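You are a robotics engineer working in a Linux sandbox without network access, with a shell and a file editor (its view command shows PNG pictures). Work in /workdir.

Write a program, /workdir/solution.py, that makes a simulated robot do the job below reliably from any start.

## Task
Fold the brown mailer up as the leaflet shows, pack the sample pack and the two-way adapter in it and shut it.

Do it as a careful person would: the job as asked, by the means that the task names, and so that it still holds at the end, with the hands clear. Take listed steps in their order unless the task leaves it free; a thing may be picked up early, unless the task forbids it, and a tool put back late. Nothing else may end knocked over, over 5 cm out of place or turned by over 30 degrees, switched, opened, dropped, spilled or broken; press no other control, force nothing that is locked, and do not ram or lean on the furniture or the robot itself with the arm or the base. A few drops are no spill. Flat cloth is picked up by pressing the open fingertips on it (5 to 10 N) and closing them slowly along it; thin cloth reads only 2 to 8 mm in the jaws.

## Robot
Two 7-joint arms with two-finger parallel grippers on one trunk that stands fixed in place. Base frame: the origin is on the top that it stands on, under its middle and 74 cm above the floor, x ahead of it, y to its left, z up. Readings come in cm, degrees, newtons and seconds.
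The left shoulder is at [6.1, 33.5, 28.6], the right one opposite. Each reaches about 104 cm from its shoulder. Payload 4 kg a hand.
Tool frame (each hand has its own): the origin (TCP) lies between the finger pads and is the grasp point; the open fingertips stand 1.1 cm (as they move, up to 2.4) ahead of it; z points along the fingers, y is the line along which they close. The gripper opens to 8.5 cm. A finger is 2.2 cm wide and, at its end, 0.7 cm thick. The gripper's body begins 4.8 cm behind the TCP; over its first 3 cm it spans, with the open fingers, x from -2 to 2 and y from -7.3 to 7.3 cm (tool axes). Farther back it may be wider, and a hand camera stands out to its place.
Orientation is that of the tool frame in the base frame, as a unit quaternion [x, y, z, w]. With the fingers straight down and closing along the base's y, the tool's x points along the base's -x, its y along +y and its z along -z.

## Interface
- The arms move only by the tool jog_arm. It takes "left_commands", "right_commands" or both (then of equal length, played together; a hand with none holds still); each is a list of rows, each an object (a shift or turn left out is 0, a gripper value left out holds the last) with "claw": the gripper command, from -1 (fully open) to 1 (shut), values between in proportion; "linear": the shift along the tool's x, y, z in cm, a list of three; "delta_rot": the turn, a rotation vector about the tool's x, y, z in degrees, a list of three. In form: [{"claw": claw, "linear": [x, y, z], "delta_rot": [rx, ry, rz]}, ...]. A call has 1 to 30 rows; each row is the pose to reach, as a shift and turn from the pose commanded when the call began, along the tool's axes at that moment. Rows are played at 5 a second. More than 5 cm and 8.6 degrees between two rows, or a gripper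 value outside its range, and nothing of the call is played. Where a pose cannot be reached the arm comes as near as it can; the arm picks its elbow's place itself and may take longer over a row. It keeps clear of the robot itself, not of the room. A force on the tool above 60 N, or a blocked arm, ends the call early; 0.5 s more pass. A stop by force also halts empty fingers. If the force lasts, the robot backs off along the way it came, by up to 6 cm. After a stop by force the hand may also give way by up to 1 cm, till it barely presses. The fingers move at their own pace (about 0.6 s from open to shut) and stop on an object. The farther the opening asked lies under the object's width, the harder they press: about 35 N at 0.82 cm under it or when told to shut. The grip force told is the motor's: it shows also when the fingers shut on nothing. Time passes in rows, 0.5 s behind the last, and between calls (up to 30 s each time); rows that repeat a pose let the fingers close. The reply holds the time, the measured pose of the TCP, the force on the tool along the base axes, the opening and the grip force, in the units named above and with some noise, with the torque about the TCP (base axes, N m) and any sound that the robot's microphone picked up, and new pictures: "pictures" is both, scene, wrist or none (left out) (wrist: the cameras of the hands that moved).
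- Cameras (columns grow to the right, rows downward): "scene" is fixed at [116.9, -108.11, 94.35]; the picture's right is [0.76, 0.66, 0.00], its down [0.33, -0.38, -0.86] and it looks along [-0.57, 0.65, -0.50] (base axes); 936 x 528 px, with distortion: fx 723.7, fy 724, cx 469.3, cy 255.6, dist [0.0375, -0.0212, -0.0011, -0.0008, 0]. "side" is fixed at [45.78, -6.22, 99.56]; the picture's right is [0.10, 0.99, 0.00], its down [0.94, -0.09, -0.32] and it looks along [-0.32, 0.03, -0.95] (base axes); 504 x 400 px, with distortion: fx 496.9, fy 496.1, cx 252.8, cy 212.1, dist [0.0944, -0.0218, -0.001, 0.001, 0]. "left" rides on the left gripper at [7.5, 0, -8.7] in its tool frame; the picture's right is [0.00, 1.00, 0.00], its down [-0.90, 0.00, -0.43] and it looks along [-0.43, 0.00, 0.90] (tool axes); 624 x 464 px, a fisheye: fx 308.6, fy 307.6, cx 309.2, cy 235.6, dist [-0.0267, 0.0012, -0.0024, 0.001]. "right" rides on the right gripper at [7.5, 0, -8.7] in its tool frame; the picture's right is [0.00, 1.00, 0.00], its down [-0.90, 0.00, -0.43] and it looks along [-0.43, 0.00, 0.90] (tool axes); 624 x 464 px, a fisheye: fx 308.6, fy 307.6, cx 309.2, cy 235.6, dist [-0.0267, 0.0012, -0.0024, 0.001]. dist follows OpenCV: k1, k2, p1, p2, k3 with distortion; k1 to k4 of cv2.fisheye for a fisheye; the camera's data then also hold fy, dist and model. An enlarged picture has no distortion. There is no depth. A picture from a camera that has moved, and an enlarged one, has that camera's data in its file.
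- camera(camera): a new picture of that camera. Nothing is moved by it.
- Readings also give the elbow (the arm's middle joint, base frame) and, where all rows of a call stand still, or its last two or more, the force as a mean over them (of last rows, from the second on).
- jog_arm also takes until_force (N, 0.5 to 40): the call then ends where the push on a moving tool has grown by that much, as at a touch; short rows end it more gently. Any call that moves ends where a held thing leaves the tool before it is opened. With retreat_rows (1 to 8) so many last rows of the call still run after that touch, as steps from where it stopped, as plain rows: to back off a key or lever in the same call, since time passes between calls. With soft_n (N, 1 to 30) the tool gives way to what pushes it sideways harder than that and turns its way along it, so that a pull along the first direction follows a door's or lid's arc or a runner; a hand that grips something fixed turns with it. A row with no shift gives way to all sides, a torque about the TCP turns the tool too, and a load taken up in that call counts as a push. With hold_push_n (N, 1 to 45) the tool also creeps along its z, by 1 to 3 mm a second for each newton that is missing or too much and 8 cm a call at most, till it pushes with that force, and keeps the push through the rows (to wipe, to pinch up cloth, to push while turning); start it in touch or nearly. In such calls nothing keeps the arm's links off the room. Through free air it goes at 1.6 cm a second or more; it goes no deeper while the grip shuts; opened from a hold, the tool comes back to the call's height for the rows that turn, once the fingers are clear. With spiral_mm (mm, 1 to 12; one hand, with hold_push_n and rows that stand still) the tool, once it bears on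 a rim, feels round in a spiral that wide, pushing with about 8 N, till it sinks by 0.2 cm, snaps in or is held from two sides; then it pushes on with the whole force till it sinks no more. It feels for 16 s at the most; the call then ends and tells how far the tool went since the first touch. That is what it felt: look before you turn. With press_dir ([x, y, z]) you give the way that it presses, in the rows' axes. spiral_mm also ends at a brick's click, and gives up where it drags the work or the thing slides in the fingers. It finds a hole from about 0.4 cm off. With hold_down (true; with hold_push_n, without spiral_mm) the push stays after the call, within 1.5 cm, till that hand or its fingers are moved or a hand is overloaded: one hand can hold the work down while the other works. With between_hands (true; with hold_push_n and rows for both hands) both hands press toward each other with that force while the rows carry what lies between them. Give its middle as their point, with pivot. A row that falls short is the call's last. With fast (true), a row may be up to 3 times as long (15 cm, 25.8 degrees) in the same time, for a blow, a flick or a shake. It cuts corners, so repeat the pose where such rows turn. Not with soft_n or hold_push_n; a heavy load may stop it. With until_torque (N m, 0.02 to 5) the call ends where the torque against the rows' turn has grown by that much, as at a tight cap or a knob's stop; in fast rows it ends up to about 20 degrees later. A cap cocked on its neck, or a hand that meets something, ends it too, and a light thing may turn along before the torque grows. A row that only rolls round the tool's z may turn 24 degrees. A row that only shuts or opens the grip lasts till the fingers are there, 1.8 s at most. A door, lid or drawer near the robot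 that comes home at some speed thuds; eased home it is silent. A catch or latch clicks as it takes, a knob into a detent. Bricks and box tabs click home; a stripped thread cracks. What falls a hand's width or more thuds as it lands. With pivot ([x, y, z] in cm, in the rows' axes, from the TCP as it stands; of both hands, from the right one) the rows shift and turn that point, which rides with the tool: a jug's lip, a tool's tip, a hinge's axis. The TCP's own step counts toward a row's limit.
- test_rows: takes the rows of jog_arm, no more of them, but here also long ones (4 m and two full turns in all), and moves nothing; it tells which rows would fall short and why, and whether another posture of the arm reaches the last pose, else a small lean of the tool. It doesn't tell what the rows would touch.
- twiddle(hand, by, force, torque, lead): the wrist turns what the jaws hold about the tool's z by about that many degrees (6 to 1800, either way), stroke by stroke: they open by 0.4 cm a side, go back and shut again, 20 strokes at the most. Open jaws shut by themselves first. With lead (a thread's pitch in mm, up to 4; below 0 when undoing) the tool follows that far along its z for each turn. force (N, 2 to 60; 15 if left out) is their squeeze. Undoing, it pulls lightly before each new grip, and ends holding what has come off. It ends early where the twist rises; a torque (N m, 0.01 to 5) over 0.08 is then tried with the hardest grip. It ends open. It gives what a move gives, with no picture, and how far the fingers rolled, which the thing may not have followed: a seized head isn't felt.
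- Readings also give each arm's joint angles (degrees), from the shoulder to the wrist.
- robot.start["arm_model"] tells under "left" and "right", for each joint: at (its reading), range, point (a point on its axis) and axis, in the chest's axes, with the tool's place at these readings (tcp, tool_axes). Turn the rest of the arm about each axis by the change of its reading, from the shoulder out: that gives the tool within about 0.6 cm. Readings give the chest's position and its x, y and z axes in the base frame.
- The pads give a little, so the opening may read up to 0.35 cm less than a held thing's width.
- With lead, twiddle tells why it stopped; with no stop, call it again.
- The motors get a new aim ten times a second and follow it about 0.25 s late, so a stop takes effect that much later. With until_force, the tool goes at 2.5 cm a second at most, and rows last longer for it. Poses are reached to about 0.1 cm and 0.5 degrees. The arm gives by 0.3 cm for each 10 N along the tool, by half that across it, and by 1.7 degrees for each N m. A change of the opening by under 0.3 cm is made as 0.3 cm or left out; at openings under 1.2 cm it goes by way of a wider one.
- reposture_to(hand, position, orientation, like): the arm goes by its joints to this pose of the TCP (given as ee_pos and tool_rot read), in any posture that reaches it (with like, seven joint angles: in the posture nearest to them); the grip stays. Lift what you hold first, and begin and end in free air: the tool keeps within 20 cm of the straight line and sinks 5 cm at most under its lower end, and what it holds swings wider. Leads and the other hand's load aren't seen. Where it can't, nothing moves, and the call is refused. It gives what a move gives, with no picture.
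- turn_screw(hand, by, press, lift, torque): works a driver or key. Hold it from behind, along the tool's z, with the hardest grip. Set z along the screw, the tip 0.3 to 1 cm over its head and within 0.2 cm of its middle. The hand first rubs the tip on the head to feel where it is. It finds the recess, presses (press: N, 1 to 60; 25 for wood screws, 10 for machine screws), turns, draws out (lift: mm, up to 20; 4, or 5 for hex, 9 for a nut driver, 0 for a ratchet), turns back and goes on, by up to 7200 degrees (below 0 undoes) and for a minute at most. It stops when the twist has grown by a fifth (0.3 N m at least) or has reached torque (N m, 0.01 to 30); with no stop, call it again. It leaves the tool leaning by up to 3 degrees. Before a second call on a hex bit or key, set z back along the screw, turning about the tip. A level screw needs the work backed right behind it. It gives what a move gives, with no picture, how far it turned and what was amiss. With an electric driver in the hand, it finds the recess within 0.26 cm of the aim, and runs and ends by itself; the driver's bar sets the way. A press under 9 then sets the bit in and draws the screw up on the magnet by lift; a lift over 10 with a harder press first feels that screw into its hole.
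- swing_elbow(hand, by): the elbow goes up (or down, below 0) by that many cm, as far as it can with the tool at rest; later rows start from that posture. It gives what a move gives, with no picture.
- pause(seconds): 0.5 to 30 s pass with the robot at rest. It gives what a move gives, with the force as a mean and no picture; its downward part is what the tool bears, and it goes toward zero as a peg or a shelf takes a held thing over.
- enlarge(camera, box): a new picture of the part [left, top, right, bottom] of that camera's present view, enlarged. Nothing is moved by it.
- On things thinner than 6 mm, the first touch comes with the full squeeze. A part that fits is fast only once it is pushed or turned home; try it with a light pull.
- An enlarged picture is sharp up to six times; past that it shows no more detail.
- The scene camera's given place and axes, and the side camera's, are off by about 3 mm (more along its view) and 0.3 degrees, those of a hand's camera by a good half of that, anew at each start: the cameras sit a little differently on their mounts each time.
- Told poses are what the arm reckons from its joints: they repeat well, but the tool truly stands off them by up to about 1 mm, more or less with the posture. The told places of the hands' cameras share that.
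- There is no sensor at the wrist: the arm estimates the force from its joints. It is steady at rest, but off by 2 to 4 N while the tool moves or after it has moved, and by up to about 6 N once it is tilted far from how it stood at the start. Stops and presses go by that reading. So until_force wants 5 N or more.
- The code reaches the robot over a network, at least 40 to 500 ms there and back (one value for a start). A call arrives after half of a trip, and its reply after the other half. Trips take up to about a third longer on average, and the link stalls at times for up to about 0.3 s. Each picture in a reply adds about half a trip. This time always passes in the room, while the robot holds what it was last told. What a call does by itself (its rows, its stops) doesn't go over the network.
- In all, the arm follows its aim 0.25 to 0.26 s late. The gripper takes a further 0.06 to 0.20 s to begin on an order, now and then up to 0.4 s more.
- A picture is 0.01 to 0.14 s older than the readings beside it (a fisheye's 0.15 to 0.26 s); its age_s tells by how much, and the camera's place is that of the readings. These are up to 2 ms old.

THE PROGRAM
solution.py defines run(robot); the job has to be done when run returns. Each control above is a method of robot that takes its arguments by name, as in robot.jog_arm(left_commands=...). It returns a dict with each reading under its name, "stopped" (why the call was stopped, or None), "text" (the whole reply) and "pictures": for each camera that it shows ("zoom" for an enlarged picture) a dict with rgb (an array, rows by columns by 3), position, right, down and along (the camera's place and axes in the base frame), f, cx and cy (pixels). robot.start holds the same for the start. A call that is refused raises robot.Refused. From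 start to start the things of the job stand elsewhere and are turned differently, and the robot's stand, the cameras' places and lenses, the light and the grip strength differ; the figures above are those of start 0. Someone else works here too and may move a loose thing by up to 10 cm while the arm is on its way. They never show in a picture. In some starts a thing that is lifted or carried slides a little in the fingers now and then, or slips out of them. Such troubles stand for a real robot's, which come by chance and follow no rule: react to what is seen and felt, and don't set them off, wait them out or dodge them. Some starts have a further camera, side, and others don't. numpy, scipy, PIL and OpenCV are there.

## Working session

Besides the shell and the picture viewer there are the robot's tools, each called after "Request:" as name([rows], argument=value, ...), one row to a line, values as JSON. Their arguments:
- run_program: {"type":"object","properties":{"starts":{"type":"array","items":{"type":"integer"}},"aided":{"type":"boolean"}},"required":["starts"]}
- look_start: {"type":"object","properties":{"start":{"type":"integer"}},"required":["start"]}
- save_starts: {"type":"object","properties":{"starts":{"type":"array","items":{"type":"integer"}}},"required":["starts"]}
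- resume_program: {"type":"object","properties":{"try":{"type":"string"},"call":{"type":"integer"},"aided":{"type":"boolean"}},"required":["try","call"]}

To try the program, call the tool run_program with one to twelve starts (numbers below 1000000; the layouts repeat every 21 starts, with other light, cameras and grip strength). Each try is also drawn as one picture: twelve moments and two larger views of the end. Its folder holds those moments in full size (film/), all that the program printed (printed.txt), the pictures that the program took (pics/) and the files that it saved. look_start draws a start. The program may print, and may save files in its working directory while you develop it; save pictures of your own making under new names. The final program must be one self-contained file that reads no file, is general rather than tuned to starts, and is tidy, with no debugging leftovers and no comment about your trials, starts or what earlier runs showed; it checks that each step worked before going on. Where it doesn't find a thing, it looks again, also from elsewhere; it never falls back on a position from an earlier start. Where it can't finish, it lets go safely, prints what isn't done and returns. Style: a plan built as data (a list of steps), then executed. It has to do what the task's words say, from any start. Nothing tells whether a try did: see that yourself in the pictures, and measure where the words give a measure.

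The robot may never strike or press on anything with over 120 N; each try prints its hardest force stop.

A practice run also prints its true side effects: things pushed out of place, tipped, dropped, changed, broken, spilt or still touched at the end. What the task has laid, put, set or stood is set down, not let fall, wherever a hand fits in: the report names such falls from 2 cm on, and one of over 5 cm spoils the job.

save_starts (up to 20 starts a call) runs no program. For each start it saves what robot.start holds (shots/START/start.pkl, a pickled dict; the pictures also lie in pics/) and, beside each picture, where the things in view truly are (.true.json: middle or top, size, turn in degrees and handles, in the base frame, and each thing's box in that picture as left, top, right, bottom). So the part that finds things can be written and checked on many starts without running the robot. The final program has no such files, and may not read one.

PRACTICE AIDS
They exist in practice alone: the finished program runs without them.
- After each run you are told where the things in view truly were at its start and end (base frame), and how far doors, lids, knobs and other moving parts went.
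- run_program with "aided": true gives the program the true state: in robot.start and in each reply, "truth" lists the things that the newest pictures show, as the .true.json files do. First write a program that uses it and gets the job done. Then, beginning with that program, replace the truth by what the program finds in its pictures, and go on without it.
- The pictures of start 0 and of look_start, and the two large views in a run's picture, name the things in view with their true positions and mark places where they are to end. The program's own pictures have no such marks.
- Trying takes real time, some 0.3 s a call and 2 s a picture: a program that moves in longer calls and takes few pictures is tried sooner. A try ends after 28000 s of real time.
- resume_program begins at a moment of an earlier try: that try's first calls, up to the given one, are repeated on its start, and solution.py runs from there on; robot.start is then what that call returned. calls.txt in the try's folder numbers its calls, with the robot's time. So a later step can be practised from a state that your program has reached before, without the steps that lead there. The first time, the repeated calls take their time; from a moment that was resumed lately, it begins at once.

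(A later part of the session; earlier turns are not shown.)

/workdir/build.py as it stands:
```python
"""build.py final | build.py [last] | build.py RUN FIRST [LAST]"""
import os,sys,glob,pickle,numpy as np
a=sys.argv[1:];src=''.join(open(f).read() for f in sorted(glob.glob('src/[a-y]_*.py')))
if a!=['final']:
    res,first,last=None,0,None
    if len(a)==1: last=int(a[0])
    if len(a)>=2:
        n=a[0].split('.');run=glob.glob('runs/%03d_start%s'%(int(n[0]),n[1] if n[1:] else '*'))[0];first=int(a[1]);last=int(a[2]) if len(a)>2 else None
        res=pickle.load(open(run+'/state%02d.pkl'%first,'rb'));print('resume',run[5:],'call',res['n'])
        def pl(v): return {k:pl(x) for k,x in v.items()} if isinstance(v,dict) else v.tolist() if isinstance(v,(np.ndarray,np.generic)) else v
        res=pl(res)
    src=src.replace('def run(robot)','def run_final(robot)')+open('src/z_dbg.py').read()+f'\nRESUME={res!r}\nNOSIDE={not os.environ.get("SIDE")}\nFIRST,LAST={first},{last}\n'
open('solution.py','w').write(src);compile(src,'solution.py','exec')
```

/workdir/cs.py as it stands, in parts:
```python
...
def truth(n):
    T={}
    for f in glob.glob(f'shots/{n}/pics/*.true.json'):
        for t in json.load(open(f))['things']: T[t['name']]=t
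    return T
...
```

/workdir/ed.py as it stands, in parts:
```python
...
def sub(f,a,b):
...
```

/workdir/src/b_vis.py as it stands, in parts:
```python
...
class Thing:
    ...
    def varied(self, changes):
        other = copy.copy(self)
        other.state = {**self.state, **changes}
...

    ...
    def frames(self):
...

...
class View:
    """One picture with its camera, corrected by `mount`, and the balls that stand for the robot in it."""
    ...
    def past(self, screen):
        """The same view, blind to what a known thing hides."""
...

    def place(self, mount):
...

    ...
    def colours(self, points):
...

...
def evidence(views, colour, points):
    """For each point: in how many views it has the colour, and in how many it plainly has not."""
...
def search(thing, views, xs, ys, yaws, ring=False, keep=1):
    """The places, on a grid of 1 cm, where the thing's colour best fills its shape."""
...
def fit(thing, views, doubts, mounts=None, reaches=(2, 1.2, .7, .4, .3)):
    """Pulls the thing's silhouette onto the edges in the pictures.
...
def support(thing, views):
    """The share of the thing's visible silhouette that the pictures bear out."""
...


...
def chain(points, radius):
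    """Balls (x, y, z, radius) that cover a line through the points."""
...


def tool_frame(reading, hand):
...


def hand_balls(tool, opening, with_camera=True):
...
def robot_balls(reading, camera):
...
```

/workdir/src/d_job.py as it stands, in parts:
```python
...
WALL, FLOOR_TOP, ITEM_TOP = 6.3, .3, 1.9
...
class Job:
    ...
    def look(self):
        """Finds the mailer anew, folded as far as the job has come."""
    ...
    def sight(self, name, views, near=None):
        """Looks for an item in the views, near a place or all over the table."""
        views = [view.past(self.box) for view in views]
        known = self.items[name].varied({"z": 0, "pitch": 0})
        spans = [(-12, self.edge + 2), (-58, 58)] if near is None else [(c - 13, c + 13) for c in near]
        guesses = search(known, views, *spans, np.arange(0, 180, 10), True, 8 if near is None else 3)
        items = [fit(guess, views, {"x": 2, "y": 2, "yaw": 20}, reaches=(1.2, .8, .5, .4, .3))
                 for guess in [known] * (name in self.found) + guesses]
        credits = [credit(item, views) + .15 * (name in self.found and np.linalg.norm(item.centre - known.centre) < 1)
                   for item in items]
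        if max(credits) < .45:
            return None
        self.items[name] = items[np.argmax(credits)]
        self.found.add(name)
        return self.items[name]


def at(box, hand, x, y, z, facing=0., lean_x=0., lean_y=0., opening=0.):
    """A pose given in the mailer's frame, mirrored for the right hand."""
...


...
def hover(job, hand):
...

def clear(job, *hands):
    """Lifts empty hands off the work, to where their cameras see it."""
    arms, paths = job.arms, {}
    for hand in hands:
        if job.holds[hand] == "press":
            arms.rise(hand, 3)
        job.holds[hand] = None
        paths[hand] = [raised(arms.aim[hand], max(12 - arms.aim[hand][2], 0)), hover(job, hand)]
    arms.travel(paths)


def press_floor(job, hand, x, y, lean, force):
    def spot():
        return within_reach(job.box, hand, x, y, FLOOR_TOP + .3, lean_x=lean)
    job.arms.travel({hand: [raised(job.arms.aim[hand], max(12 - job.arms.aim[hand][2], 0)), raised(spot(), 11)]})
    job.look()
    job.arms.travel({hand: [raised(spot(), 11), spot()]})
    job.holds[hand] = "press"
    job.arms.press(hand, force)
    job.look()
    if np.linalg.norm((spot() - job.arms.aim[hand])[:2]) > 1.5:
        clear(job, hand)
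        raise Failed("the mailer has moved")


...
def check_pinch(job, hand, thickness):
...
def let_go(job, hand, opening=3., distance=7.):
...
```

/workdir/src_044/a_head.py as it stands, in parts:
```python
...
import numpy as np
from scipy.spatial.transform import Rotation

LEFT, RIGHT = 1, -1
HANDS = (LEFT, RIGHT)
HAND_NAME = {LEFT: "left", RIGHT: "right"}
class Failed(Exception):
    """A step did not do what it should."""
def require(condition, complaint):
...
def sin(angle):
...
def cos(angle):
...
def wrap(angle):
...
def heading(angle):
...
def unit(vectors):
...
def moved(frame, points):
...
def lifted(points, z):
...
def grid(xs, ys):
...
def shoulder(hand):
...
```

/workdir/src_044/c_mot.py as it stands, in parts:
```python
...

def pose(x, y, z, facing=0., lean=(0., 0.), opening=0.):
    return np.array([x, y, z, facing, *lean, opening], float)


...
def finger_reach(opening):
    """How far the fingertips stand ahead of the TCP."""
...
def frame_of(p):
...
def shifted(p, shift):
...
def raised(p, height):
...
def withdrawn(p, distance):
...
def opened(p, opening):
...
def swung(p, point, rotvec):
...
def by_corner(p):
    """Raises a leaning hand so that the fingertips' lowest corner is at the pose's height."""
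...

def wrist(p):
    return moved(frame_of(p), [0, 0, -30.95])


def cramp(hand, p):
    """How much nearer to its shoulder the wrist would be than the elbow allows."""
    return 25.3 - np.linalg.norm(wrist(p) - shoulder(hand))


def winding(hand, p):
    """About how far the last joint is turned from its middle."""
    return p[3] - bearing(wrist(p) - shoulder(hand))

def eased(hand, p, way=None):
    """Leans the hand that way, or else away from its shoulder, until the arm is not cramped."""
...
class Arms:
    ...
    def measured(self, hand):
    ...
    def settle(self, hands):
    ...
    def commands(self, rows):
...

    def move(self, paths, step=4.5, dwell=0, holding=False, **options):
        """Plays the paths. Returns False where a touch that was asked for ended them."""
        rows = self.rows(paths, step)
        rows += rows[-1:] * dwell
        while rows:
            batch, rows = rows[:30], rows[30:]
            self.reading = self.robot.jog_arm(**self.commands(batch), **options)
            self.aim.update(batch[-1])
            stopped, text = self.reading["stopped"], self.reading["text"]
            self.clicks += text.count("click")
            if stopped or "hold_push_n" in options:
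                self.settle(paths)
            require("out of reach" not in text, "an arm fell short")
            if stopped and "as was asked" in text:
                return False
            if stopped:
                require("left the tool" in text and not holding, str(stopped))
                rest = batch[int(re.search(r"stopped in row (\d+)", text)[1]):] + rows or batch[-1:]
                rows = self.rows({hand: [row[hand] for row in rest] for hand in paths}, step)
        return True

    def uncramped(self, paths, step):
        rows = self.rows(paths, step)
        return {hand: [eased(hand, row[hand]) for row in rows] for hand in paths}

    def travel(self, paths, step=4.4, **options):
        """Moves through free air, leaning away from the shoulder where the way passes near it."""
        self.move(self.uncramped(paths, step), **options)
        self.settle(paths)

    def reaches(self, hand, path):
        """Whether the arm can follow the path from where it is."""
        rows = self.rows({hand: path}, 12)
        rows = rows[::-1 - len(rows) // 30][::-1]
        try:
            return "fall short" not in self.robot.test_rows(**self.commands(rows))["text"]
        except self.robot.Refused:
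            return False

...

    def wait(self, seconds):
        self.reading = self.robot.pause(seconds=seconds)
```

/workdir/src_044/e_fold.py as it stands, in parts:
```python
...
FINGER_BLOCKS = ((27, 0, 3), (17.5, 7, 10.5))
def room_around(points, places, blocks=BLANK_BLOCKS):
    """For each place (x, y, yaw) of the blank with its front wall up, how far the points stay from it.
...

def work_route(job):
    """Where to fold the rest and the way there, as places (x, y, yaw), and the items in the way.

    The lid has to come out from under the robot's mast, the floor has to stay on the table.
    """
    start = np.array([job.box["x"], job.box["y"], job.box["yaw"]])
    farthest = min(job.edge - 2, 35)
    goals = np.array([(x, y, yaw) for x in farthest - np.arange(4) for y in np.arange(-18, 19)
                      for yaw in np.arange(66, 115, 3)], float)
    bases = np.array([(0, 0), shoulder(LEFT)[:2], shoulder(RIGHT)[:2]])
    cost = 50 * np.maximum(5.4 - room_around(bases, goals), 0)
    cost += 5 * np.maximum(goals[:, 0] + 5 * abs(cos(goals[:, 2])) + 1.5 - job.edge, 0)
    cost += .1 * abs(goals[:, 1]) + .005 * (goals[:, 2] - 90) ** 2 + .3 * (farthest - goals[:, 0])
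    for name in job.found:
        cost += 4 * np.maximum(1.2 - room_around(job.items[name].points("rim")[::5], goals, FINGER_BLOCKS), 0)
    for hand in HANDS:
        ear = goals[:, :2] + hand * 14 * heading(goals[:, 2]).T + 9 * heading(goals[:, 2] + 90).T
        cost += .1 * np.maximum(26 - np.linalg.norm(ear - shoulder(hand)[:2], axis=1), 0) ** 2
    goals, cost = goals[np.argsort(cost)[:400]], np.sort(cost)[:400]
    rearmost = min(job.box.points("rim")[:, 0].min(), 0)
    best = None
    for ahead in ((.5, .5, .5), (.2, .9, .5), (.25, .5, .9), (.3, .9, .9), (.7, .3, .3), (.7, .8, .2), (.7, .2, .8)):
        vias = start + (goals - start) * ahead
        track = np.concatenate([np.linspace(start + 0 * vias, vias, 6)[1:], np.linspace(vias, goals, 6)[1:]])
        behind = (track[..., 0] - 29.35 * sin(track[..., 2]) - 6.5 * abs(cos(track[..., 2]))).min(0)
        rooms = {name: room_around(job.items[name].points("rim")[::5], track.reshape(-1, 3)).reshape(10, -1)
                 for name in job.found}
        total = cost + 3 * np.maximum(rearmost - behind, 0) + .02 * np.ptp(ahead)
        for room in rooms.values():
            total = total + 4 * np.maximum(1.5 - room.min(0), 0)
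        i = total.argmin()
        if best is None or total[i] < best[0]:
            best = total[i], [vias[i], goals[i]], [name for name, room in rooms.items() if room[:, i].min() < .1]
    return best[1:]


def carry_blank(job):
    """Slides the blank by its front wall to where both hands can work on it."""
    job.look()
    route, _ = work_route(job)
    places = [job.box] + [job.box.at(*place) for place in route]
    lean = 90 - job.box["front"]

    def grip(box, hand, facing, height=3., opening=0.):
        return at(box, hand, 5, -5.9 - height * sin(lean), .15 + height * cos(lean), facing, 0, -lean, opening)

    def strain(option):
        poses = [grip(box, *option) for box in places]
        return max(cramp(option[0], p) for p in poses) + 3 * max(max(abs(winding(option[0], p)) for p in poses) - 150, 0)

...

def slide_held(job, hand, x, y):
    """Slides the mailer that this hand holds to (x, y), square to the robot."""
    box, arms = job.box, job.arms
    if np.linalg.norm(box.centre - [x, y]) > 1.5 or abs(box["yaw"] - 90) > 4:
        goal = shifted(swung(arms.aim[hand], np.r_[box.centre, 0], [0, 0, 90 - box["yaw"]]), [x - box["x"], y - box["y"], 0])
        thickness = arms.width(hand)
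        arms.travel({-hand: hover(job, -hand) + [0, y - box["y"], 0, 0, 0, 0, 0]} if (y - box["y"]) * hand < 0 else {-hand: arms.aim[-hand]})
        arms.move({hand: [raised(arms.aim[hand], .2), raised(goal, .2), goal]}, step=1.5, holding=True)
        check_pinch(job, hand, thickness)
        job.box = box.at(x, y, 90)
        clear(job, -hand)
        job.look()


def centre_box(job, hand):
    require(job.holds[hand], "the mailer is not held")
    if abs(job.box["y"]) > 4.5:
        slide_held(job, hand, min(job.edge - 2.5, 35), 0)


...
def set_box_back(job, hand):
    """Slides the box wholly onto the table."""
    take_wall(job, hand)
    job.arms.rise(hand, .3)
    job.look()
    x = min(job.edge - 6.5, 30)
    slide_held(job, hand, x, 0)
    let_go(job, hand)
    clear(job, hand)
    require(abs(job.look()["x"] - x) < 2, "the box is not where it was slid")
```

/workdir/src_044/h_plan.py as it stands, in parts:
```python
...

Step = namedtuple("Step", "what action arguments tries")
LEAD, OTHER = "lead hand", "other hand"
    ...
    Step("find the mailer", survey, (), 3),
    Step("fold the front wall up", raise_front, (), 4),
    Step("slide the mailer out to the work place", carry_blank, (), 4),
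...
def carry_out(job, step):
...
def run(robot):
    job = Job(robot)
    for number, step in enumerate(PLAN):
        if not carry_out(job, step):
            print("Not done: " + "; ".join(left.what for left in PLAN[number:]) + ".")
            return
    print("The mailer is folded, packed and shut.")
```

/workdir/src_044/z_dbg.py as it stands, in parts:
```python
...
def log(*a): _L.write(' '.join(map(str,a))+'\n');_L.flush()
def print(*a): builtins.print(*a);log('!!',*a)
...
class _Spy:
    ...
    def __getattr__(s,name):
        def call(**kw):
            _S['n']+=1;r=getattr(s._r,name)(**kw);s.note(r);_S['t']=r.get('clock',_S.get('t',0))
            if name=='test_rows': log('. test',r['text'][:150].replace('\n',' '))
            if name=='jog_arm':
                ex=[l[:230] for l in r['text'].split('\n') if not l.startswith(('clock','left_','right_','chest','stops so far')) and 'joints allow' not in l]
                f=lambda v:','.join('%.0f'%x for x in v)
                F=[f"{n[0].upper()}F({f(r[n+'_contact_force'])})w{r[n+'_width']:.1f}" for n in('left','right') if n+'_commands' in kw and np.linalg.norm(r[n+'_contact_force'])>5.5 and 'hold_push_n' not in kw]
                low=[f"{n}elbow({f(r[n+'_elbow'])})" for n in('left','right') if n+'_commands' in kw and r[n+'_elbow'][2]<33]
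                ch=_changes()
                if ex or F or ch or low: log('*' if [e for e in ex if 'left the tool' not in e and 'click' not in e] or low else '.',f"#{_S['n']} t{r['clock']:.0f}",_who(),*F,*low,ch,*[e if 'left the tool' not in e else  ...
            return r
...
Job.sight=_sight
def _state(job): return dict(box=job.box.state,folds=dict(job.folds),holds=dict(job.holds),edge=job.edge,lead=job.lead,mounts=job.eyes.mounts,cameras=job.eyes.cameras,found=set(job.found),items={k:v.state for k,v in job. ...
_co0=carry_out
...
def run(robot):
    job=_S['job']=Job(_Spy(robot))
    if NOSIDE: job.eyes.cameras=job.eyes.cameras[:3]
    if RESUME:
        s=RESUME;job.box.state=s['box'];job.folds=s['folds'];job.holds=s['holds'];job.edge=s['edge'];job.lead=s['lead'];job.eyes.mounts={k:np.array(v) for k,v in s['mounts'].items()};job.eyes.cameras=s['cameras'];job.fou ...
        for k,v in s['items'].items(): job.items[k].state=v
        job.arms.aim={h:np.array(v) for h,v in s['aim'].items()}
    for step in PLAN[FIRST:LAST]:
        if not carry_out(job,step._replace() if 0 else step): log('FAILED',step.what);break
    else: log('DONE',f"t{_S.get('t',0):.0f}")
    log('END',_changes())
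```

View /workdir/pics/a.png

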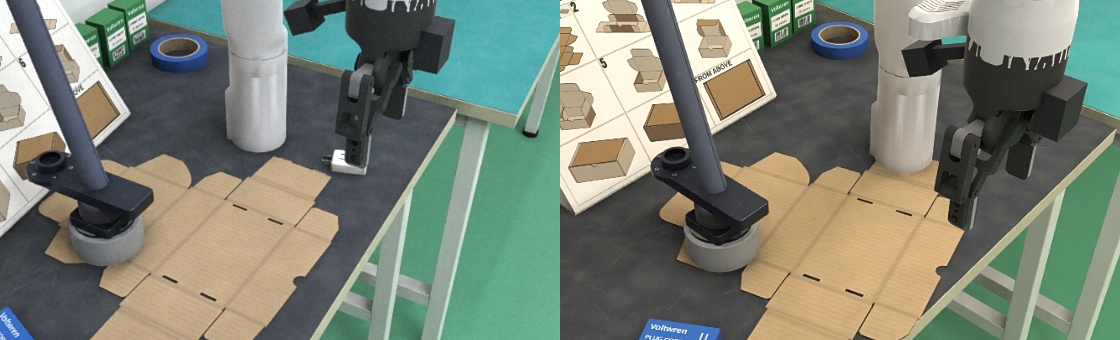

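```bash
cd /workdir && cat ed.py && cat > /tmp/e1.py <<'E'
from ed import *
import re
def rep(f,a,b):
    s=open(f).read();assert s.count(a)==1,(f,a,s.count(a));open(f,'w').write(s.replace(a,b))
C='src/c_mot.py';D='src/d_job.py';E_='src/e_fold.py';G='src/g_shut.py';H='src/h_plan.py'
rep(C,'''def wrist(p):
    return moved(frame_of(p), [0, 0, -30.95])
''','''def wrist(p):
    lean = np.hypot(*p[4:6])
    return p[:3] + (30.95 + finger_reach(p[6])) * np.r_[unit(p[4:6]) * sin(lean), cos(lean)]


def elbow(hand, p):
    """Where the elbow is when it points upward."""
    way = wrist(p) - shoulder(hand)
    span, way = np.linalg.norm(way), unit(way)
    along = (UPPER_ARM ** 2 - FOREARM ** 2 + span ** 2) / (2 * span)
    return shoulder(hand) + along * way + np.sqrt(max(UPPER_ARM ** 2 - along ** 2, 0)) * unit([0, 0, 1] - way[2] * way)
''')
rep(C,'''
def pose(x, y, z,''','''
UPPER_ARM, FOREARM = 42.08, 31.43


def pose(x, y, z,''')
s=open(C).read()
a=s.index('    def move(self');b=s.index('    def uncramped')
s=s[:a]+'''    def move(self, paths, step=4.5, dwell=0, holding=False, slack=.9, **options):
        """Plays the paths, past rows that fall short by less than `slack`.

        Returns False where a touch that was asked for ended them.
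        """
        rows = self.rows(paths, step)
        rows += rows[-1:] * dwell
        for _ in range(25):
            batch, rows = rows[:30], rows[30:]
            self.reading = self.robot.jog_arm(**self.commands(batch), **options)
            self.aim.update(batch[-1])
            stopped, text = self.reading["stopped"], self.reading["text"]
            short = re.search(r"out of reach.*?row (\\d+).*?short by ([\\d.]+) cm", text)
            self.clicks += text.count("click")
            if stopped or short or "hold_push_n" in options:
                self.settle(paths)
            if stopped and "as was asked" in text:
                return False
            if short:
                require(float(short[2]) < slack, "an arm fell short")
                rows = batch[int(short[1]):] + rows
            elif stopped:
                require("left the tool" in text and not holding, str(stopped))
                rows = batch[int(re.search(r"stopped in row (\\d+)", text)[1]):] + rows or batch[-1:]
            if not rows:
                return True
            if stopped or short:
                rows = self.rows({hand: [row[hand] for row in rows] for hand in paths}, max(step, 1.5 * slack))
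        raise Failed("an arm does not get on")

'''+s[b:]
s=s.replace("self.move(self.uncramped(paths, step), **options)","self.move(self.uncramped(paths, step), slack=2.5, **options)")
s=s.replace('''    def wait(self''','''    def lift_elbow(self, hand):
        self.reading = self.robot.swing_elbow(hand=HAND_NAME[hand], by=25)

    def wait(self''')
open(C,'w').write(s)
rep(D,"max(credits) < .45","max(credits) < .58")
s=open(E_).read()
s=s.replace('''def work_route(job):
    """Where to fold the rest and the way there, as places (x, y, yaw), and the items in the way.
''','''def work_route(job, names):
    """Where to fold the rest and the way there past these items, as places (x, y, yaw).
''')
s=s.replace('''    for name in job.found:
        cost += 4 * np.maximum(1.2 - room_around(job.items[name].points("rim")[::5], goals, FINGER_BLOCKS), 0)''','''    outlines = [job.items[name].points("rim")[::5] for name in names]
    for outline in outlines:
        cost += 4 * np.maximum(1.2 - room_around(outline, goals, FINGER_BLOCKS), 0)''')
s=s.replace('''        rooms = {name: room_around(job.items[name].points("rim")[::5], track.reshape(-1, 3)).reshape(10, -1)
                 for name in job.found}
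''','')
s=s.replace('''        for room in rooms.values():
            total = total + 4 * np.maximum(1.5 - room.min(0), 0)
''','''        for outline in outlines:
            total += 4 * np.maximum(1.5 - room_around(outline, track.reshape(-1, 3)).reshape(10, -1).min(0), 0)
''')
s=s.replace('''[vias[i], goals[i]], [name for name, room in rooms.items() if room[:, i].min() < .1]
    return best[1:]
''','''[start, vias[i], goals[i]]
    return best[1]


def rolling_place(job, place):
    """Where the side walls are rolled in, if the ears are folded at this place."""
    return np.array(place if abs(place[1]) < 4.5 else (min(job.edge - 2.5, 35), 0, 90))


def room_for_work(job, points, route):
    """How far the points stay from the blank on its route and from the fingers that work round it."""
    places = np.array(route + [rolling_place(job, route[-1])])
    track = np.linspace(places[:-1], places[1:], 6).reshape(-1, 3)
    return min(room_around(points, track).min(), room_around(points, places[-2:], FINGER_BLOCKS).min())
''')
s=s.replace('''    route, _ = work_route(job)
    places = [job.box] + [job.box.at(*place) for place in route]
''','''    places = [job.box.at(*place) for place in work_route(job, job.found)]
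''')
s=s.replace('''    if abs(job.box["y"]) > 4.5:
        slide_held(job, hand, min(job.edge - 2.5, 35), 0)''','''    slide_held(job, hand, *rolling_place(job, [job.box[key] for key in ("x", "y", "yaw")]))''')
a=s.index('def slide_held');b=s.index('def centre_box')
s=s[:a]+'''def slide_held(job, hand, x, y, yaw):
    """Slides the mailer that this hand holds to a place."""
    box, arms = job.box, job.arms
    shift = np.array([x - box["x"], y - box["y"], 0])
    if np.linalg.norm(shift) > 1.5 or abs(yaw - box["yaw"]) > 4:
        goal = shifted(swung(arms.aim[hand], np.r_[box.centre, 0], [0, 0, yaw - box["yaw"]]), shift)
        thickness = arms.width(hand)
        if shift[1] * hand < 0:
            arms.travel({-hand: shifted(hover(job, -hand), shift * [0, 1, 0])})
        arms.move({hand: [raised(arms.aim[hand], .2), raised(goal, .2), goal]}, step=1.5, holding=True)
        check_pinch(job, hand, thickness)
        job.box = box.at(x, y, yaw)
        clear(job, -hand)
        job.look()


'''+s[b:]
s=s.replace("slide_held(job, hand, x, 0)","slide_held(job, hand, x, 0, 90)")
open(E_,'w').write(s)
E
PYTHONPATH=. python3 /tmp/e1.py
cat > src/f_pack.py <<'E'


# ---------------------------------------------------------------- finding a way round the mailer

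CARRY_HEIGHT = 9
POSTS = np.concatenate([chain([(0, 0, 2), (0, 0, 10)], 4.5), chain([(0, 0, 10), (0, 0, 60)], 2.2)]
                       + [chain([shoulder(hand) * [1, 1, 0], shoulder(hand)], 4) for hand in HANDS])


def standing_card(job):
    points = job.box.points("face")
    return cKDTree(np.r_[points[points[:, 2] > 1], [[0, 0, -100]]])


def leeway(card, hand, p):
    """What a pose has to spare: to the card, the robot's posts and the table, in reach, and at the last two joints."""
    tool, joints = frame_of(p), [shoulder(hand), elbow(hand, p), wrist(p)]
    balls = hand_balls(tool, p[6])
    load = chain([p[:3] + tool[:3, 0] * [k, k, 0] + [0, 0, 1.3] for k in (-3, 3)], 1.7)
    whole = np.r_[balls, load, chain(joints, 4.5)]
    bend = np.degrees(np.arccos(np.clip(unit(joints[2] - joints[1]) @ tool[:3, 2], -1, 1)))
    span = np.linalg.norm(joints[2] - joints[0])
    return np.array([(card.query(whole[:, :3])[0] - whole[:, 3]).min(),
                     (np.linalg.norm(balls[:, None, :3] - POSTS[:, :3], axis=-1) - balls[:, 3:] - POSTS[:, 3]).min(),
                     moved(tool, (7.5, 0, -10.5))[2] - 4,
                     min(span - 25.29, 72 - span), 118 - bend, 162 - abs(winding(hand, p))])


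def route(job, hand, start, goal):
    """The shortest way for a hand, straight or by one turning point or over the lid, if there is any."""
    card = standing_card(job)
    ends = [leeway(card, hand, eased(hand, p)) for p in (start, goal)]
    needed = np.min(ends + [[1.4, 2.5, 0, 0, 0, 0]], 0) - .1

    def level(p, z):
        return raised(p, max(z - p[2], 0))

    def length(a, b):
        return np.linalg.norm((b - a)[:3]) + .15 * abs(b - a)[3:6].sum()

    def is_free(a, b):
        poses = np.linspace(a, b, 2 + int(length(a, b) / 2.5))
        return all((leeway(card, hand, eased(hand, p)) > needed).all() for p in poses)

    first, last = level(start, CARRY_HEIGHT), level(goal, CARRY_HEIGHT)
    ways = [[], [level(start, 28), level(goal, 28)]]
    ways += [[np.r_[x, y, CARRY_HEIGHT + 1, like[3:]]] for like in (start, goal)
             for x, y in grid([16, 23, 30, 37, 43], np.arange(-48, 49, 8))]
    ways = [[first, *way, last] for way in ways]
    for way in sorted(ways, key=lambda way: sum(map(length, way, way[1:]))):
        if all(map(is_free, way, way[1:])):
            return way + [goal]
    return None


def follow(job, hand, goal, **options):
    path = route(job, hand, job.arms.aim[hand], goal)
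    require(path, "there is no way round the mailer")
    job.arms.travel({hand: path}, **options)


def retire(job, hands=HANDS):
    """Takes the hands back to their lookouts, the lower one first."""
    for hand in sorted(hands, key=lambda h: job.arms.aim[h][2]):
        path = not job.holds[hand] and route(job, hand, job.arms.aim[hand], hover(job, hand))
        if path:
            job.arms.travel({hand: path})
        else:
            clear(job, hand)


# ---------------------------------------------------------------- packing

Grasp = namedtuple("Grasp", "hand facing lean")
PACKING_LEANS = (12, 20, 6, 28, 0, 34, 40)
ALL_LEANS = (12, 0, 20, -12, 28, -20, 34, -30, 40, -40, -50)


def width_of(item):
    return np.ptp(item.parts["body"].corners[:, 1])


def on_item(item, grasp, height=0.):
    """The open hand across an item, leaning along its length."""
    facing = grasp.facing + wrap(2 * (item["yaw"] - grasp.facing)) / 2
    p = by_corner(pose(*item.centre, item["z"] + .35, facing, grasp.lean * heading(facing), width_of(item) + 2.4))
    return raised(p, height)


def in_box(job, item):
    """The item's outline in the mailer's frame."""
    return moved(np.linalg.inv(job.box.frames()[None]), item.points("rim"))


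def is_packed(job, item):
    x, y, _ = in_box(job, item).T
    return abs(x).max() < 8.7 and abs(y).max() < 6.2


def possible_grasps(job, hand, item, leans):
    """The grasps that suit this arm, those that keep it before the robot first."""
    card, options = standing_card(job), []
    for flip in (0, 180):
        for rank, lean in enumerate(leans):
            grasp = Grasp(hand, item["yaw"] + flip, lean)
            twist = winding(hand, on_item(item, grasp))
            grasp = grasp._replace(facing=grasp.facing + wrap(twist) - twist)
            poses = [on_item(item, grasp, height) for height in (0, 4, CARRY_HEIGHT)]
            if min(leeway(card, hand, p).min() for p in poses) > 0:
                options.append((rank + abs(grasp.facing) / 100 + max(8 - wrist(poses[0])[0], 0), grasp))
    return [grasp for _, grasp in sorted(options)]


def choose_grasp(job, item, leans, destinations):
    """A grasp on the item and one of its `destinations` that an arm can reach, if there are any."""
    arms, card = job.arms, standing_card(job)
    near = LEFT if item["y"] > job.box["y"] else RIGHT
    for hand in (near, -near):
        grasps = possible_grasps(job, hand, item, leans)
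        if grasps and hand != near:
            arms.travel({near: pose(42, 45 * near, 42, 40 * near, (-20, 0), 8)})
        for grasp in grasps:
            above = on_item(item, grasp, CARRY_HEIGHT)
            there = route(job, hand, arms.aim[hand], above)
            if not there or not arms.reaches(hand, there + [on_item(item, grasp)]):
                continue
            for goal in [p for p in destinations(grasp) if leeway(card, hand, p).min() > 0][:3]:
                on = route(job, hand, opened(above, goal[6]), goal)
                if on and arms.reaches(hand, there + on):
                    return grasp, goal
    retire(job)
    return None


def find_item(job, name):
    """Looks for an item where it last lay, then all over the table, then from other places."""
    def search_views():
        views = job.eyes.views()
        return name in job.found and job.sight(name, views, job.items[name].centre) or job.sight(name, views)

    item = search_views()
    if not item:
        for x, y, facing in ((32, 32, 0), (job.box["x"] + 3, 13, 20), (24, 48, 30), (16, 16, 40), (28, 28, -60)):
            job.arms.travel({h: [raised(job.arms.aim[h], max(28 - job.arms.aim[h][2], 0)),
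                                 pose(x, y * h, 28, facing * h, opening=8)] for h in HANDS})
            item = search_views()
            if item:
                break
        retire(job)
    require(item, f"the {name} is not in sight")
    return item


def pick(job, name, grasp):
    """Picks an item up. Returns its frame in the tool's."""
    arms, hand, item = job.arms, grasp.hand, job.items[name]
    follow(job, hand, on_item(item, grasp, CARRY_HEIGHT))
    for height in (4, 0):
        seen = job.sight(name, job.eyes.views((HAND_NAME[hand], "scene")), item.centre)
        require(seen and np.linalg.norm(seen.centre - item.centre) < 1.5, f"the {name} has moved")
        item = seen
        if height:
            arms.travel({hand: on_item(item, grasp, height)})
    require(arms.move({hand: on_item(item, grasp)}, step=.5, until_force=10), f"a finger has landed on the {name}")
    job.holds[hand] = name
    arms.move({hand: opened(arms.aim[hand], width_of(item) - .9)}, step=.5, dwell=2)
    check_pinch(job, hand, width_of(item) - .2)
    in_hand = np.linalg.inv(tool_frame(arms.reading, hand)) @ item.frames()[None]
    arms.move({hand: raised(arms.aim[hand], 2)}, step=1, holding=True)
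    return in_hand


def held(job, name, hand, in_hand):
    """Looks how the item sits in the hand now. Returns its outline in the tool's frame."""
    check_pinch(job, hand, width_of(job.items[name]) - .2)
    views = [view.past(job.box) for view in job.eyes.views()]
    tool = tool_frame(job.arms.reading, hand)
    frame = tool @ in_hand
    yaw, pitch, _ = Rotation.from_matrix(frame[:3, :3]).as_euler("ZYX", degrees=True)
    guess = job.items[name].varied({**dict(zip("xyz", frame[:3, 3])), "yaw": yaw, "pitch": pitch})
    doubts = {"x": .7, "y": .7, "z": .5, "yaw": 2, "pitch": 10}
    seen = [fit(guess.at(*(guess.centre + slide * heading(yaw)), yaw), views, doubts, reaches=(1, .7, .4, .3))
            for slide in (0, -1.5, 1.5)]
    item = max([guess] + seen, key=lambda one: support(one, views))
    return moved(np.linalg.inv(tool), item.points("rim"))


def set_down(job, hand, p, outline, ground, tolerance):
    """Sets the held outline down at the pose's place, on ground that may be `tolerance` higher than told."""
    arms, name = job.arms, job.holds[hand]
    points = moved(frame_of(p), outline)
    job.items[name] = job.items[name].at(*p[:2], p[3])
    p = shifted(p, np.r_[p[:2] - points[:, :2].mean(0), ground + .05 - points[:, 2].min()])
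    arms.move({hand: raised(p, max(arms.aim[hand][2] - p[2], 2))}, step=1, holding=True)
    if arms.move({hand: raised(p, 2.5)}, step=.5, holding=True, until_force=10):
        arms.move({hand: p}, step=.4, holding=True, until_force=10)
    require(arms.measured(hand)[2] - p[2] < tolerance, "something is in the way")
    arms.move({hand: opened(arms.aim[hand], width_of(job.items[name]) + .7)}, dwell=2)
    job.holds[hand] = None
    arms.travel({hand: [withdrawn(arms.aim[hand], 3), raised(withdrawn(arms.aim[hand], 3), 7)]}, step=2)


def put_down(job, hand):
    """Lowers what the hand may still hold until it rests on something, and lets go."""
    arms, width = job.arms, width_of(job.items[job.holds[hand]])
    if abs(arms.width(hand) - width) < .6:
        arms.travel({hand: raised(arms.aim[hand], .6 - arms.aim[hand][2])}, step=.5, until_force=8)
    let_go(job, hand, width + 1)


def free_spots(job, name, room_at):
    """Bare places on the table that are handy for packing and where `room_at` tells enough room, the best first."""
    others = [job.items[other].centre for other in job.found - {name}] + [shoulder(hand)[:2] for hand in HANDS]
    handy = np.array([min(job.edge - 7, 29), 34])
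    spots, found = grid(np.arange(job.edge - 6, 15, -2), np.r_[-48:-21:2, 22:49:2]), []
    cost = np.linalg.norm(abs(spots) - handy, axis=1) + .2 * np.linalg.norm(spots - job.items[name].centre, axis=1)
    for spot in spots[np.argsort(cost)]:
        if all(np.linalg.norm(spot - other) > 13 for other in others) and room_at(spot[None]) > 6:
            patch = lifted(spot + grid(np.arange(-4, 5), np.arange(-5, 6)), 0)
            table, other = evidence([view.past(job.box) for view in job.views], is_table, patch)
            if (table > other).mean() > .85 and all(np.linalg.norm(spot - one) > 5 for one in found):
                found.append(spot)
    return found[:4]


def relocate(job, name, room_at):
    """Moves an item to a free spot. Returns whether there was a way to."""
    item, card = job.items[name], job.box.points("face")[:, :2]
    spots = free_spots(job, name, lambda spot: min(room_at(spot), np.linalg.norm(card - spot, axis=1).min()))

    def destinations(grasp):
        poses = [pose(*spot, CARRY_HEIGHT, facing, grasp.lean * heading(facing), width_of(item) - .9)
                 for spot in spots for facing in (0, grasp.facing)]
        return [p for p in poses if max(cramp(grasp.hand, raised(p, -z)) for z in (0, 4, 8)) < -1.5]

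    choice = spots and choose_grasp(job, item, ALL_LEANS, destinations)
    if choice:
        grasp, goal = choice
        in_hand = pick(job, name, grasp)
        follow(job, grasp.hand, goal, step=3, holding=True)
        set_down(job, grasp.hand, goal, held(job, name, grasp.hand, in_hand), 0, .9)
        retire(job)
    return bool(choice)


def make_room(job, name):
    """Lays an item aside if it is in the way of the folding, or will be hard to get at behind the raised lid."""
    job.look()
    item = find_item(job, name)
    if item["x"] < 12 or room_for_work(job, item.points("rim"), work_route(job, job.found)) < .8:
        places = work_route(job, job.found - {name})
        if relocate(job, name, lambda spot: room_for_work(job, spot, places)):
            item = find_item(job, name)
            require(item["x"] > 12, f"the {name} is not where it was laid")


def pack(job, name):
    """Lays an item in its half of the box, tipping the hand so that the knuckles clear the side wall."""
    job.look()
    item = find_item(job, name)
    if is_packed(job, item):
        return
    inside = [job.items[other] for other in job.found - {name} if is_packed(job, job.items[other])]
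    side = -np.sign(in_box(job, inside[0])[:, 0].mean()) if inside else np.sign(in_box(job, item)[:, 0].mean())

    def over_half(grasp, tilt=0.):
        return at(job.box, side, 5.5 - width_of(item) / 2, .3, CARRY_HEIGHT + 1, 0, -tilt,
                  -np.clip(grasp.lean, 12, 28), width_of(item) - .9)

    def choose():
        return choose_grasp(job, find_item(job, name) if laid_aside else item, PACKING_LEANS, lambda g: [over_half(g)])

    laid_aside = False
    choice = choose()
    if not choice:
        laid_aside = relocate(job, name, lambda spot: np.linalg.norm(spot - job.box.centre) - 18)
        choice = laid_aside and choose()
    require(choice, f"the {name} is out of reach")
    grasp, goal = choice
    in_hand = pick(job, name, grasp)
    follow(job, grasp.hand, goal, step=3, holding=True)
    job.look()
    outline = held(job, name, grasp.hand, in_hand)
    set_down(job, grasp.hand, over_half(grasp, 9), outline, FLOOR_TOP, .9 + ITEM_TOP * len(inside))
    job.arms.travel({grasp.hand: at(job.box, grasp.hand, 0, -1.5, 14, 0, 0, -3, 8)})
    item = job.sight(name, job.eyes.views([HAND_NAME[grasp.hand]]), job.box.centre)
    retire(job)
    require(item and is_packed(job, item), f"the {name} is not in the box")
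E
sed -i 's/^from scipy.spatial.transform import Rotation/from scipy.spatial import cKDTree\n&/' src/a_head.py
cat > /tmp/e2.py <<'E'
def rep(f,a,b):
    s=open(f).read();assert s.count(a)==1,(f,a,s.count(a));open(f,'w').write(s.replace(a,b))
rep('src/c_mot.py','''        rows = self.rows({hand: path}, 12)
''','''        rows = self.rows(self.uncramped({hand: path}, 6), 12)
''')
rep('src/h_plan.py','''    for hand in hands:
        try:''','''    for hand in sorted(hands, key=lambda h: job.arms.aim[h][2]):
        try:''')
rep('src/h_plan.py','            clear(job, hand)\n','            retire(job, [hand])\n')
E
python3 /tmp/e2.py; cat t3.py | head -30
```

```text
import glob
def sub(f,a,b):
    f=glob.glob('/workdir/src/%s_*.py'%f)[0];s=open(f).read();assert s.count(a)>=1,(f,a);open(f,'w').write(s.replace(a,b))
def fn(f,name,new):
    import re
    f=glob.glob('/workdir/src/%s_*.py'%f)[0];s=open(f).read()
    m=re.search(r'^( *)def %s\(.*?(?=^\n+\1(?:def |class |@|[A-Z_]+[ ,])|^\n+(?:def |class |# ---|[A-Z])|^\n*\Z)'%name,s,re.S|re.M);assert m,name
    open(f,'w').write(s[:m.start()]+new.strip('\n')+'\n'+s[m.end():])
from lv import *
import time
def job_of(L):
    j=Job.__new__(Job);j.box=L['box'];j.found=set()
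    j.items={"sample pack": Thing("sample pack", {"body": Part(rectangle(-4.5, 4.5, -2.5, 2.5), ITEM_TOP)}, is_blue),"adapter": Thing("adapter", {"body": Part(rectangle(-2.7, 2.7, -2, 2), ITEM_TOP)}, is_white)}
    return j
if __name__=='__main__':
  t0=time.time();n=0
  for d in sorted(glob.glob('runs/044*')):
    out=[];seen=set()
    E=[float(l.split()[1]) for l in open(d+'/log.txt') if l.startswith('E ')][0]
    for l in open(d+'/log.txt'):
        if not l.startswith('I '): continue
        k=int(l.split()[1]);L=load(f'44.{d[14:]}:{k}');name=L['tag'][6:];T=L['truth'].get({'adapter':'two-way adapter'}.get(name,name))
        key=(name,len(L['views']),tuple(np.round(L['views'][0].origin/3)))
        if key in seen or len(L['views'])<3: continue
        seen.add(key)
        if not T or T['centre'][2]>1.5: continue
        j=job_of(L);j.edge=E;it=j.sight(name,L['views']);n+=1
        c=np.array(T['centre'][:2])-(.9*heading(T['yaw']) if name=='adapter' else 0)
        e=it and min(np.linalg.norm(it.centre-c),np.linalg.norm(it.centre-2*np.array(T['centre'][:2])+c))
        out.append(f"{k}{name[0]}:"+('%.1f/%.2f'%(e,credit(it,[v.past(j.box) for v in L['views']])) if it else 'None'))
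    print(d[14:],*out)
  print(n,time.time()-t0)
```

```bash
cd /workdir && cat > /tmp/e3.py <<'E'
from ed import *
sub('f','''    def choose():
        return choose_grasp(job, find_item(job, name) if laid_aside else item, PACKING_LEANS, lambda g: [over_half(g)])

    laid_aside = False
    choice = choose()
    if not choice:
        laid_aside = relocate(job, name, lambda spot: np.linalg.norm(spot - job.box.centre) - 18)
        choice = laid_aside and choose()
    require(choice, f"the {name} is out of reach")
''','''    choice = choose_grasp(job, item, PACKING_LEANS, lambda grasp: [over_half(grasp)])
    if not choice:
        relocate(job, name, lambda spot: np.linalg.norm(spot - job.box.centre) - 18)
        raise Failed(f"the {name} could not be packed from where it lay")
''')
sub('h','"what action arguments tries")','"what action arguments tries needed", defaults=[True])')
sub('h','''    Step("fold the front wall up"''','''    Step("lay the sample pack out of the way", make_room, ("sample pack",), 4, needed=False),
    Step("lay the adapter out of the way", make_room, ("adapter",), 4, needed=False),
    Step("fold the front wall up"''')
sub('h','if not carry_out(job, step):\n            print','if not carry_out(job, step) and step.needed:\n            print')
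sub('z','if not carry_out(job,step._replace() if 0 else step):','if not carry_out(job,step) and step.needed:')
sub('z',"if name=='test_rows': log('. test',r['text'][:150].replace('\\n',' '))","if name=='test_rows' and 'fall short' in r['text']: log('. test',r['text'][:4],re.search(r'\\(row.*?;.*?;',r['text']+'(row;;')[0][:90])")
sub('z','def _state(job)','''_cg0=choose_grasp
def choose_grasp(job,item,leans,dest):
    t=time.time();c=_cg0(job,item,leans,dest);log('G',item.name,c and (c[0].hand,round(c[0].facing),c[0].lean,c[1][:4].round().tolist()),'%.0fs'%(time.time()-t));return c
def _state(job)''')
s=open('build.py').read()
s=s.replace("        res=pl(res)\n","        res=pl(res)\n        if int(n[0])<=44: first+=2\n")
open('build.py','w').write(s)
E
PYTHONPATH=. python3 /tmp/e3.py
cat > t4.py <<'E'
"""offline planner test"""
import glob,pickle,time,sys
exec(''.join(open(f).read() for f in sorted(glob.glob('src/[a-y]_*.py'))))
from cs import truth
EDG=pickle.load(open('edges.pkl','rb'))
class FR:
    Refused=Exception
def mk(n):
    r=FR();r.start=pickle.load(open(f'shots/{n}/start.pkl','rb'));job=Job(r);T=truth(n)
    m=T['brown mailer'];job.box=job.box.at(*m['centre'][:2],m['yaw']);job.edge=float(np.ravel(EDG[n])[0])
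    for k,t in (('sample pack','sample pack'),('adapter','two-way adapter')):
        job.items[k]=job.items[k].at(*T[t]['centre'][:2],T[t]['yaw']);job.found.add(k)
    job.views=[View(c,p,np.zeros(6),robot_balls(r.start,c)) for c,p in r.start['pictures'].items()]
    a=job.arms;a.reaches=lambda h,p:True
    a.travel=lambda paths,**k:a.aim.update({h:(p[-1] if isinstance(p,list) else p) for h,p in paths.items()})
    for h in HANDS:a.aim[h]=hover(job,h)
    return job
def folded(job):
    f={'front':89,'back':89}
    for h in HANDS: f.update({(k,h):90 for k in('outer','ridge','inner','front ear','back ear')})
    job.box=job.box.varied(f).at(min(job.edge-6.5,30),0,90)
    for h in HANDS:job.arms.aim[h]=hover(job,h)
fm=lambda c:c and f"{c[0].hand:+d} f{c[0].facing:.0f} l{c[0].lean}"
def one(n):
    job=mk(n);out=[];t=time.time()
    for name in job.items:
        item=job.items[name];rm=room_for_work(job,item.points('rim'),work_route(job,job.found))
        if item['x']<12 or rm<.8:
            places=work_route(job,job.found-{name});card=job.box.points('face')[:,:2]
            spots=free_spots(job,name,lambda s:min(room_for_work(job,s,places),np.linalg.norm(card-s,axis=1).min()))
            def dest(g):
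                poses=[pose(*s,9,f,g.lean*heading(f),4) for s in spots for f in (0,g.facing)]
                return [p for p in poses if max(cramp(g.hand,raised(p,-z)) for z in (0,4,8))<-1.5]
            c=spots and choose_grasp(job,item,ALL_LEANS,dest)
            out.append(f"STAGE {name[0]} room{rm:.1f} {len(spots)}spots {fm(c)} {c and c[1][[0,1,3]].round()}")
            if c: job.items[name]=item.at(*c[1][:2],c[1][3])
            retire(job)
    folded(job)
    for name in job.items:
        item=job.items[name];side=np.sign(item['y'])
        c=choose_grasp(job,item,PACKING_LEANS,lambda g:[at(job.box,side,5.5-width_of(item)/2,.3,10,0,0,-np.clip(g.lean,12,28),width_of(item)-.9)])
        out.append(f"{name[0]}:{fm(c)}");retire(job)
    return f"{n} "+' | '.join(out)+f" {time.time()-t:.0f}s"
if __name__=='__main__':
    from multiprocessing import Pool
    for l in Pool(4).map(one,[n for n in range(20) if n!=12]): print(l)
E
nproc; OMP_NUM_THREADS=1 python3 t4.py
```

```text
2
0 s:None | a:None 2s
1 STAGE s room0.0 0spots [] [] | s:None | a:None 1s
2 s:None | a:None 1s
3 s:None | a:None 2s
4 STAGE s room0.0 0spots [] [] | s:None | a:None 2s
5 s:None | a:None 2s
6 STAGE s room0.0 0spots [] [] | STAGE a room0.6 0spots [] [] | s:None | a:None 2s
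7 s:None | a:None 2s
8 s:None | a:None 1s
9 STAGE s room0.5 0spots [] [] | s:None | a:None 1s
10 s:None | a:None 1s
11 s:None | a:None 1s
13 STAGE s room0.0 0spots [] [] | STAGE a room0.0 0spots [] [] | s:None | a:None 2s
14 STAGE a room0.0 0spots [] [] | s:None | a:None 2s
15 STAGE a room0.0 0spots [] [] | s:None | a:None 1s
16 s:None | a:None 1s
17 s:None | a:None 2s
18 STAGE s room0.5 0spots [] [] | STAGE a room8.1 0spots [] [] | s:None | a:None 1s
19 s:None | a:None 2s
```

```bash
cd /workdir && python3 - <<'E'
from t4 import *
print(EDG[0],EDG[18])
job=mk(2);folded(job);it=job.items['adapter'];card=standing_card(job)
for l in (12,28):
    p=on_item(it,Grasp(1,it['yaw'],l));print(p.round(1),leeway(card,1,p).round(1))
print(leeway(card,1,at(job.box,1,3,.3,10,0,0,-12,3)).round(1),leeway(card,1,hover(job,1)).round(1))
E
```

```text
(np.float64(0.0), np.float64(38.0)) (np.float64(0.0), np.float64(28.5))
[27.3 41.7  0.6 15.  11.6  3.1  6.4] [ 25.8  15.    7.1   4.8  94.7 156.4]
[27.3 41.7  0.9 15.  27.   7.2  6.4] [ 25.8  17.5   4.2  13.   71.7 157.7]
[ 1.  -4.4 17.   8.3 84.4 60.9] [25.8 17.4 24.6  9.6 70.7 60. ]
```

```bash
cd /workdir && sed -i 's/np.ravel(EDG\[n\])\[0\]/EDG[n][1]/; s/Pool(4)/Pool(2)/' t4.py && OMP_NUM_THREADS=1 python3 t4.py
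```

```text
0 s:-1 f30 l28 | a:+1 f13 l20 0s
1 STAGE s room2.6 4spots +1 f-86 l-12 [ 28. -32.   0.] | s:-1 f-0 l12 | a:+1 f62 l34 1s
2 s:-1 f-74 l34 | a:+1 f15 l12 0s
3 s:-1 f92 l34 | a:+1 f39 l28 1s
4 STAGE s room4.5 4spots -1 f37 l28 [ 30. -34.   0.] | s:-1 f0 l12 | a:+1 f96 l12 1s
5 s:-1 f74 l40 | a:+1 f58 l12 0s
6 STAGE s room4.4 4spots -1 f159 l28 [ 26. -34.   0.] | STAGE a room0.6 3spots +1 f17 l20 [28. 38.  0.] | s:-1 f0 l12 | a:+1 f0 l12 1s
7 s:-1 f-66 l28 | a:+1 f-33 l12 0s
8 s:-1 f-68 l20 | a:+1 f-3 l28 0s
9 s:+1 f-83 l6 | a:-1 f-62 l12 1s
10 s:-1 f7 l20 | a:+1 f6 l20 0s
11 s:-1 f-58 l20 | a:+1 f-69 l34 1s
13 STAGE s room2.1 4spots -1 f141 l28 [ 30. -34.   0.] | s:-1 f0 l12 | a:+1 f-99 l28 1s
14 STAGE a room5.4 4spots +1 f-138 l34 [28. 34.  0.] | s:-1 f-31 l12 | a:+1 f-0 l12 1s
15 STAGE a room9.7 2spots +1 f-92 l28 [22. 34.  0.] | s:-1 f-47 l20 | a:+1 f-0 l20 1s
16 s:+1 f-75 l6 | a:+1 f19 l20 1s
17 s:-1 f-20 l12 | a:-1 f89 l12 1s
18 STAGE s room0.0 3spots -1 f31 l20 [ 22. -36.   0.] | STAGE a room11.2 0spots [] [] | s:-1 f0 l20 | a:+1 f113 l20 1s
19 s:-1 f25 l12 | a:+1 f-79 l12 0s
```

```bash
cd /workdir && cat > top.py <<'E'
"""top.py N ... : scene picture warped to the table plane"""
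from t4 import *
from PIL import Image,ImageDraw
ims=[]
for n in sys.argv[1:]:
    s=pickle.load(open(f'shots/{n}/start.pkl','rb'));v=View('scene',s['pictures']['scene'],np.zeros(6),np.zeros((1,4)))
    xs=np.arange(-40,50,.33);ys=np.arange(-60,60,.33)
    im=Image.fromarray(v.colours(lifted(grid(xs,ys),0).reshape(len(xs),len(ys),3)).astype(np.uint8));d=ImageDraw.Draw(im)
    for x in(-20,-10,0):d.line([(0,(x+40)/.33),(400,(x+40)/.33)],fill='red')
    ims.append(im)
W=Image.new('RGB',(364*3,273*((len(ims)+2)//3)))
for i,m in enumerate(ims):W.paste(m,(364*(i%3),273*(i//3)))
W.save('pics/a.png')
E
python3 top.py 6 13 1 14 15 18
```

```text
(no output)
```

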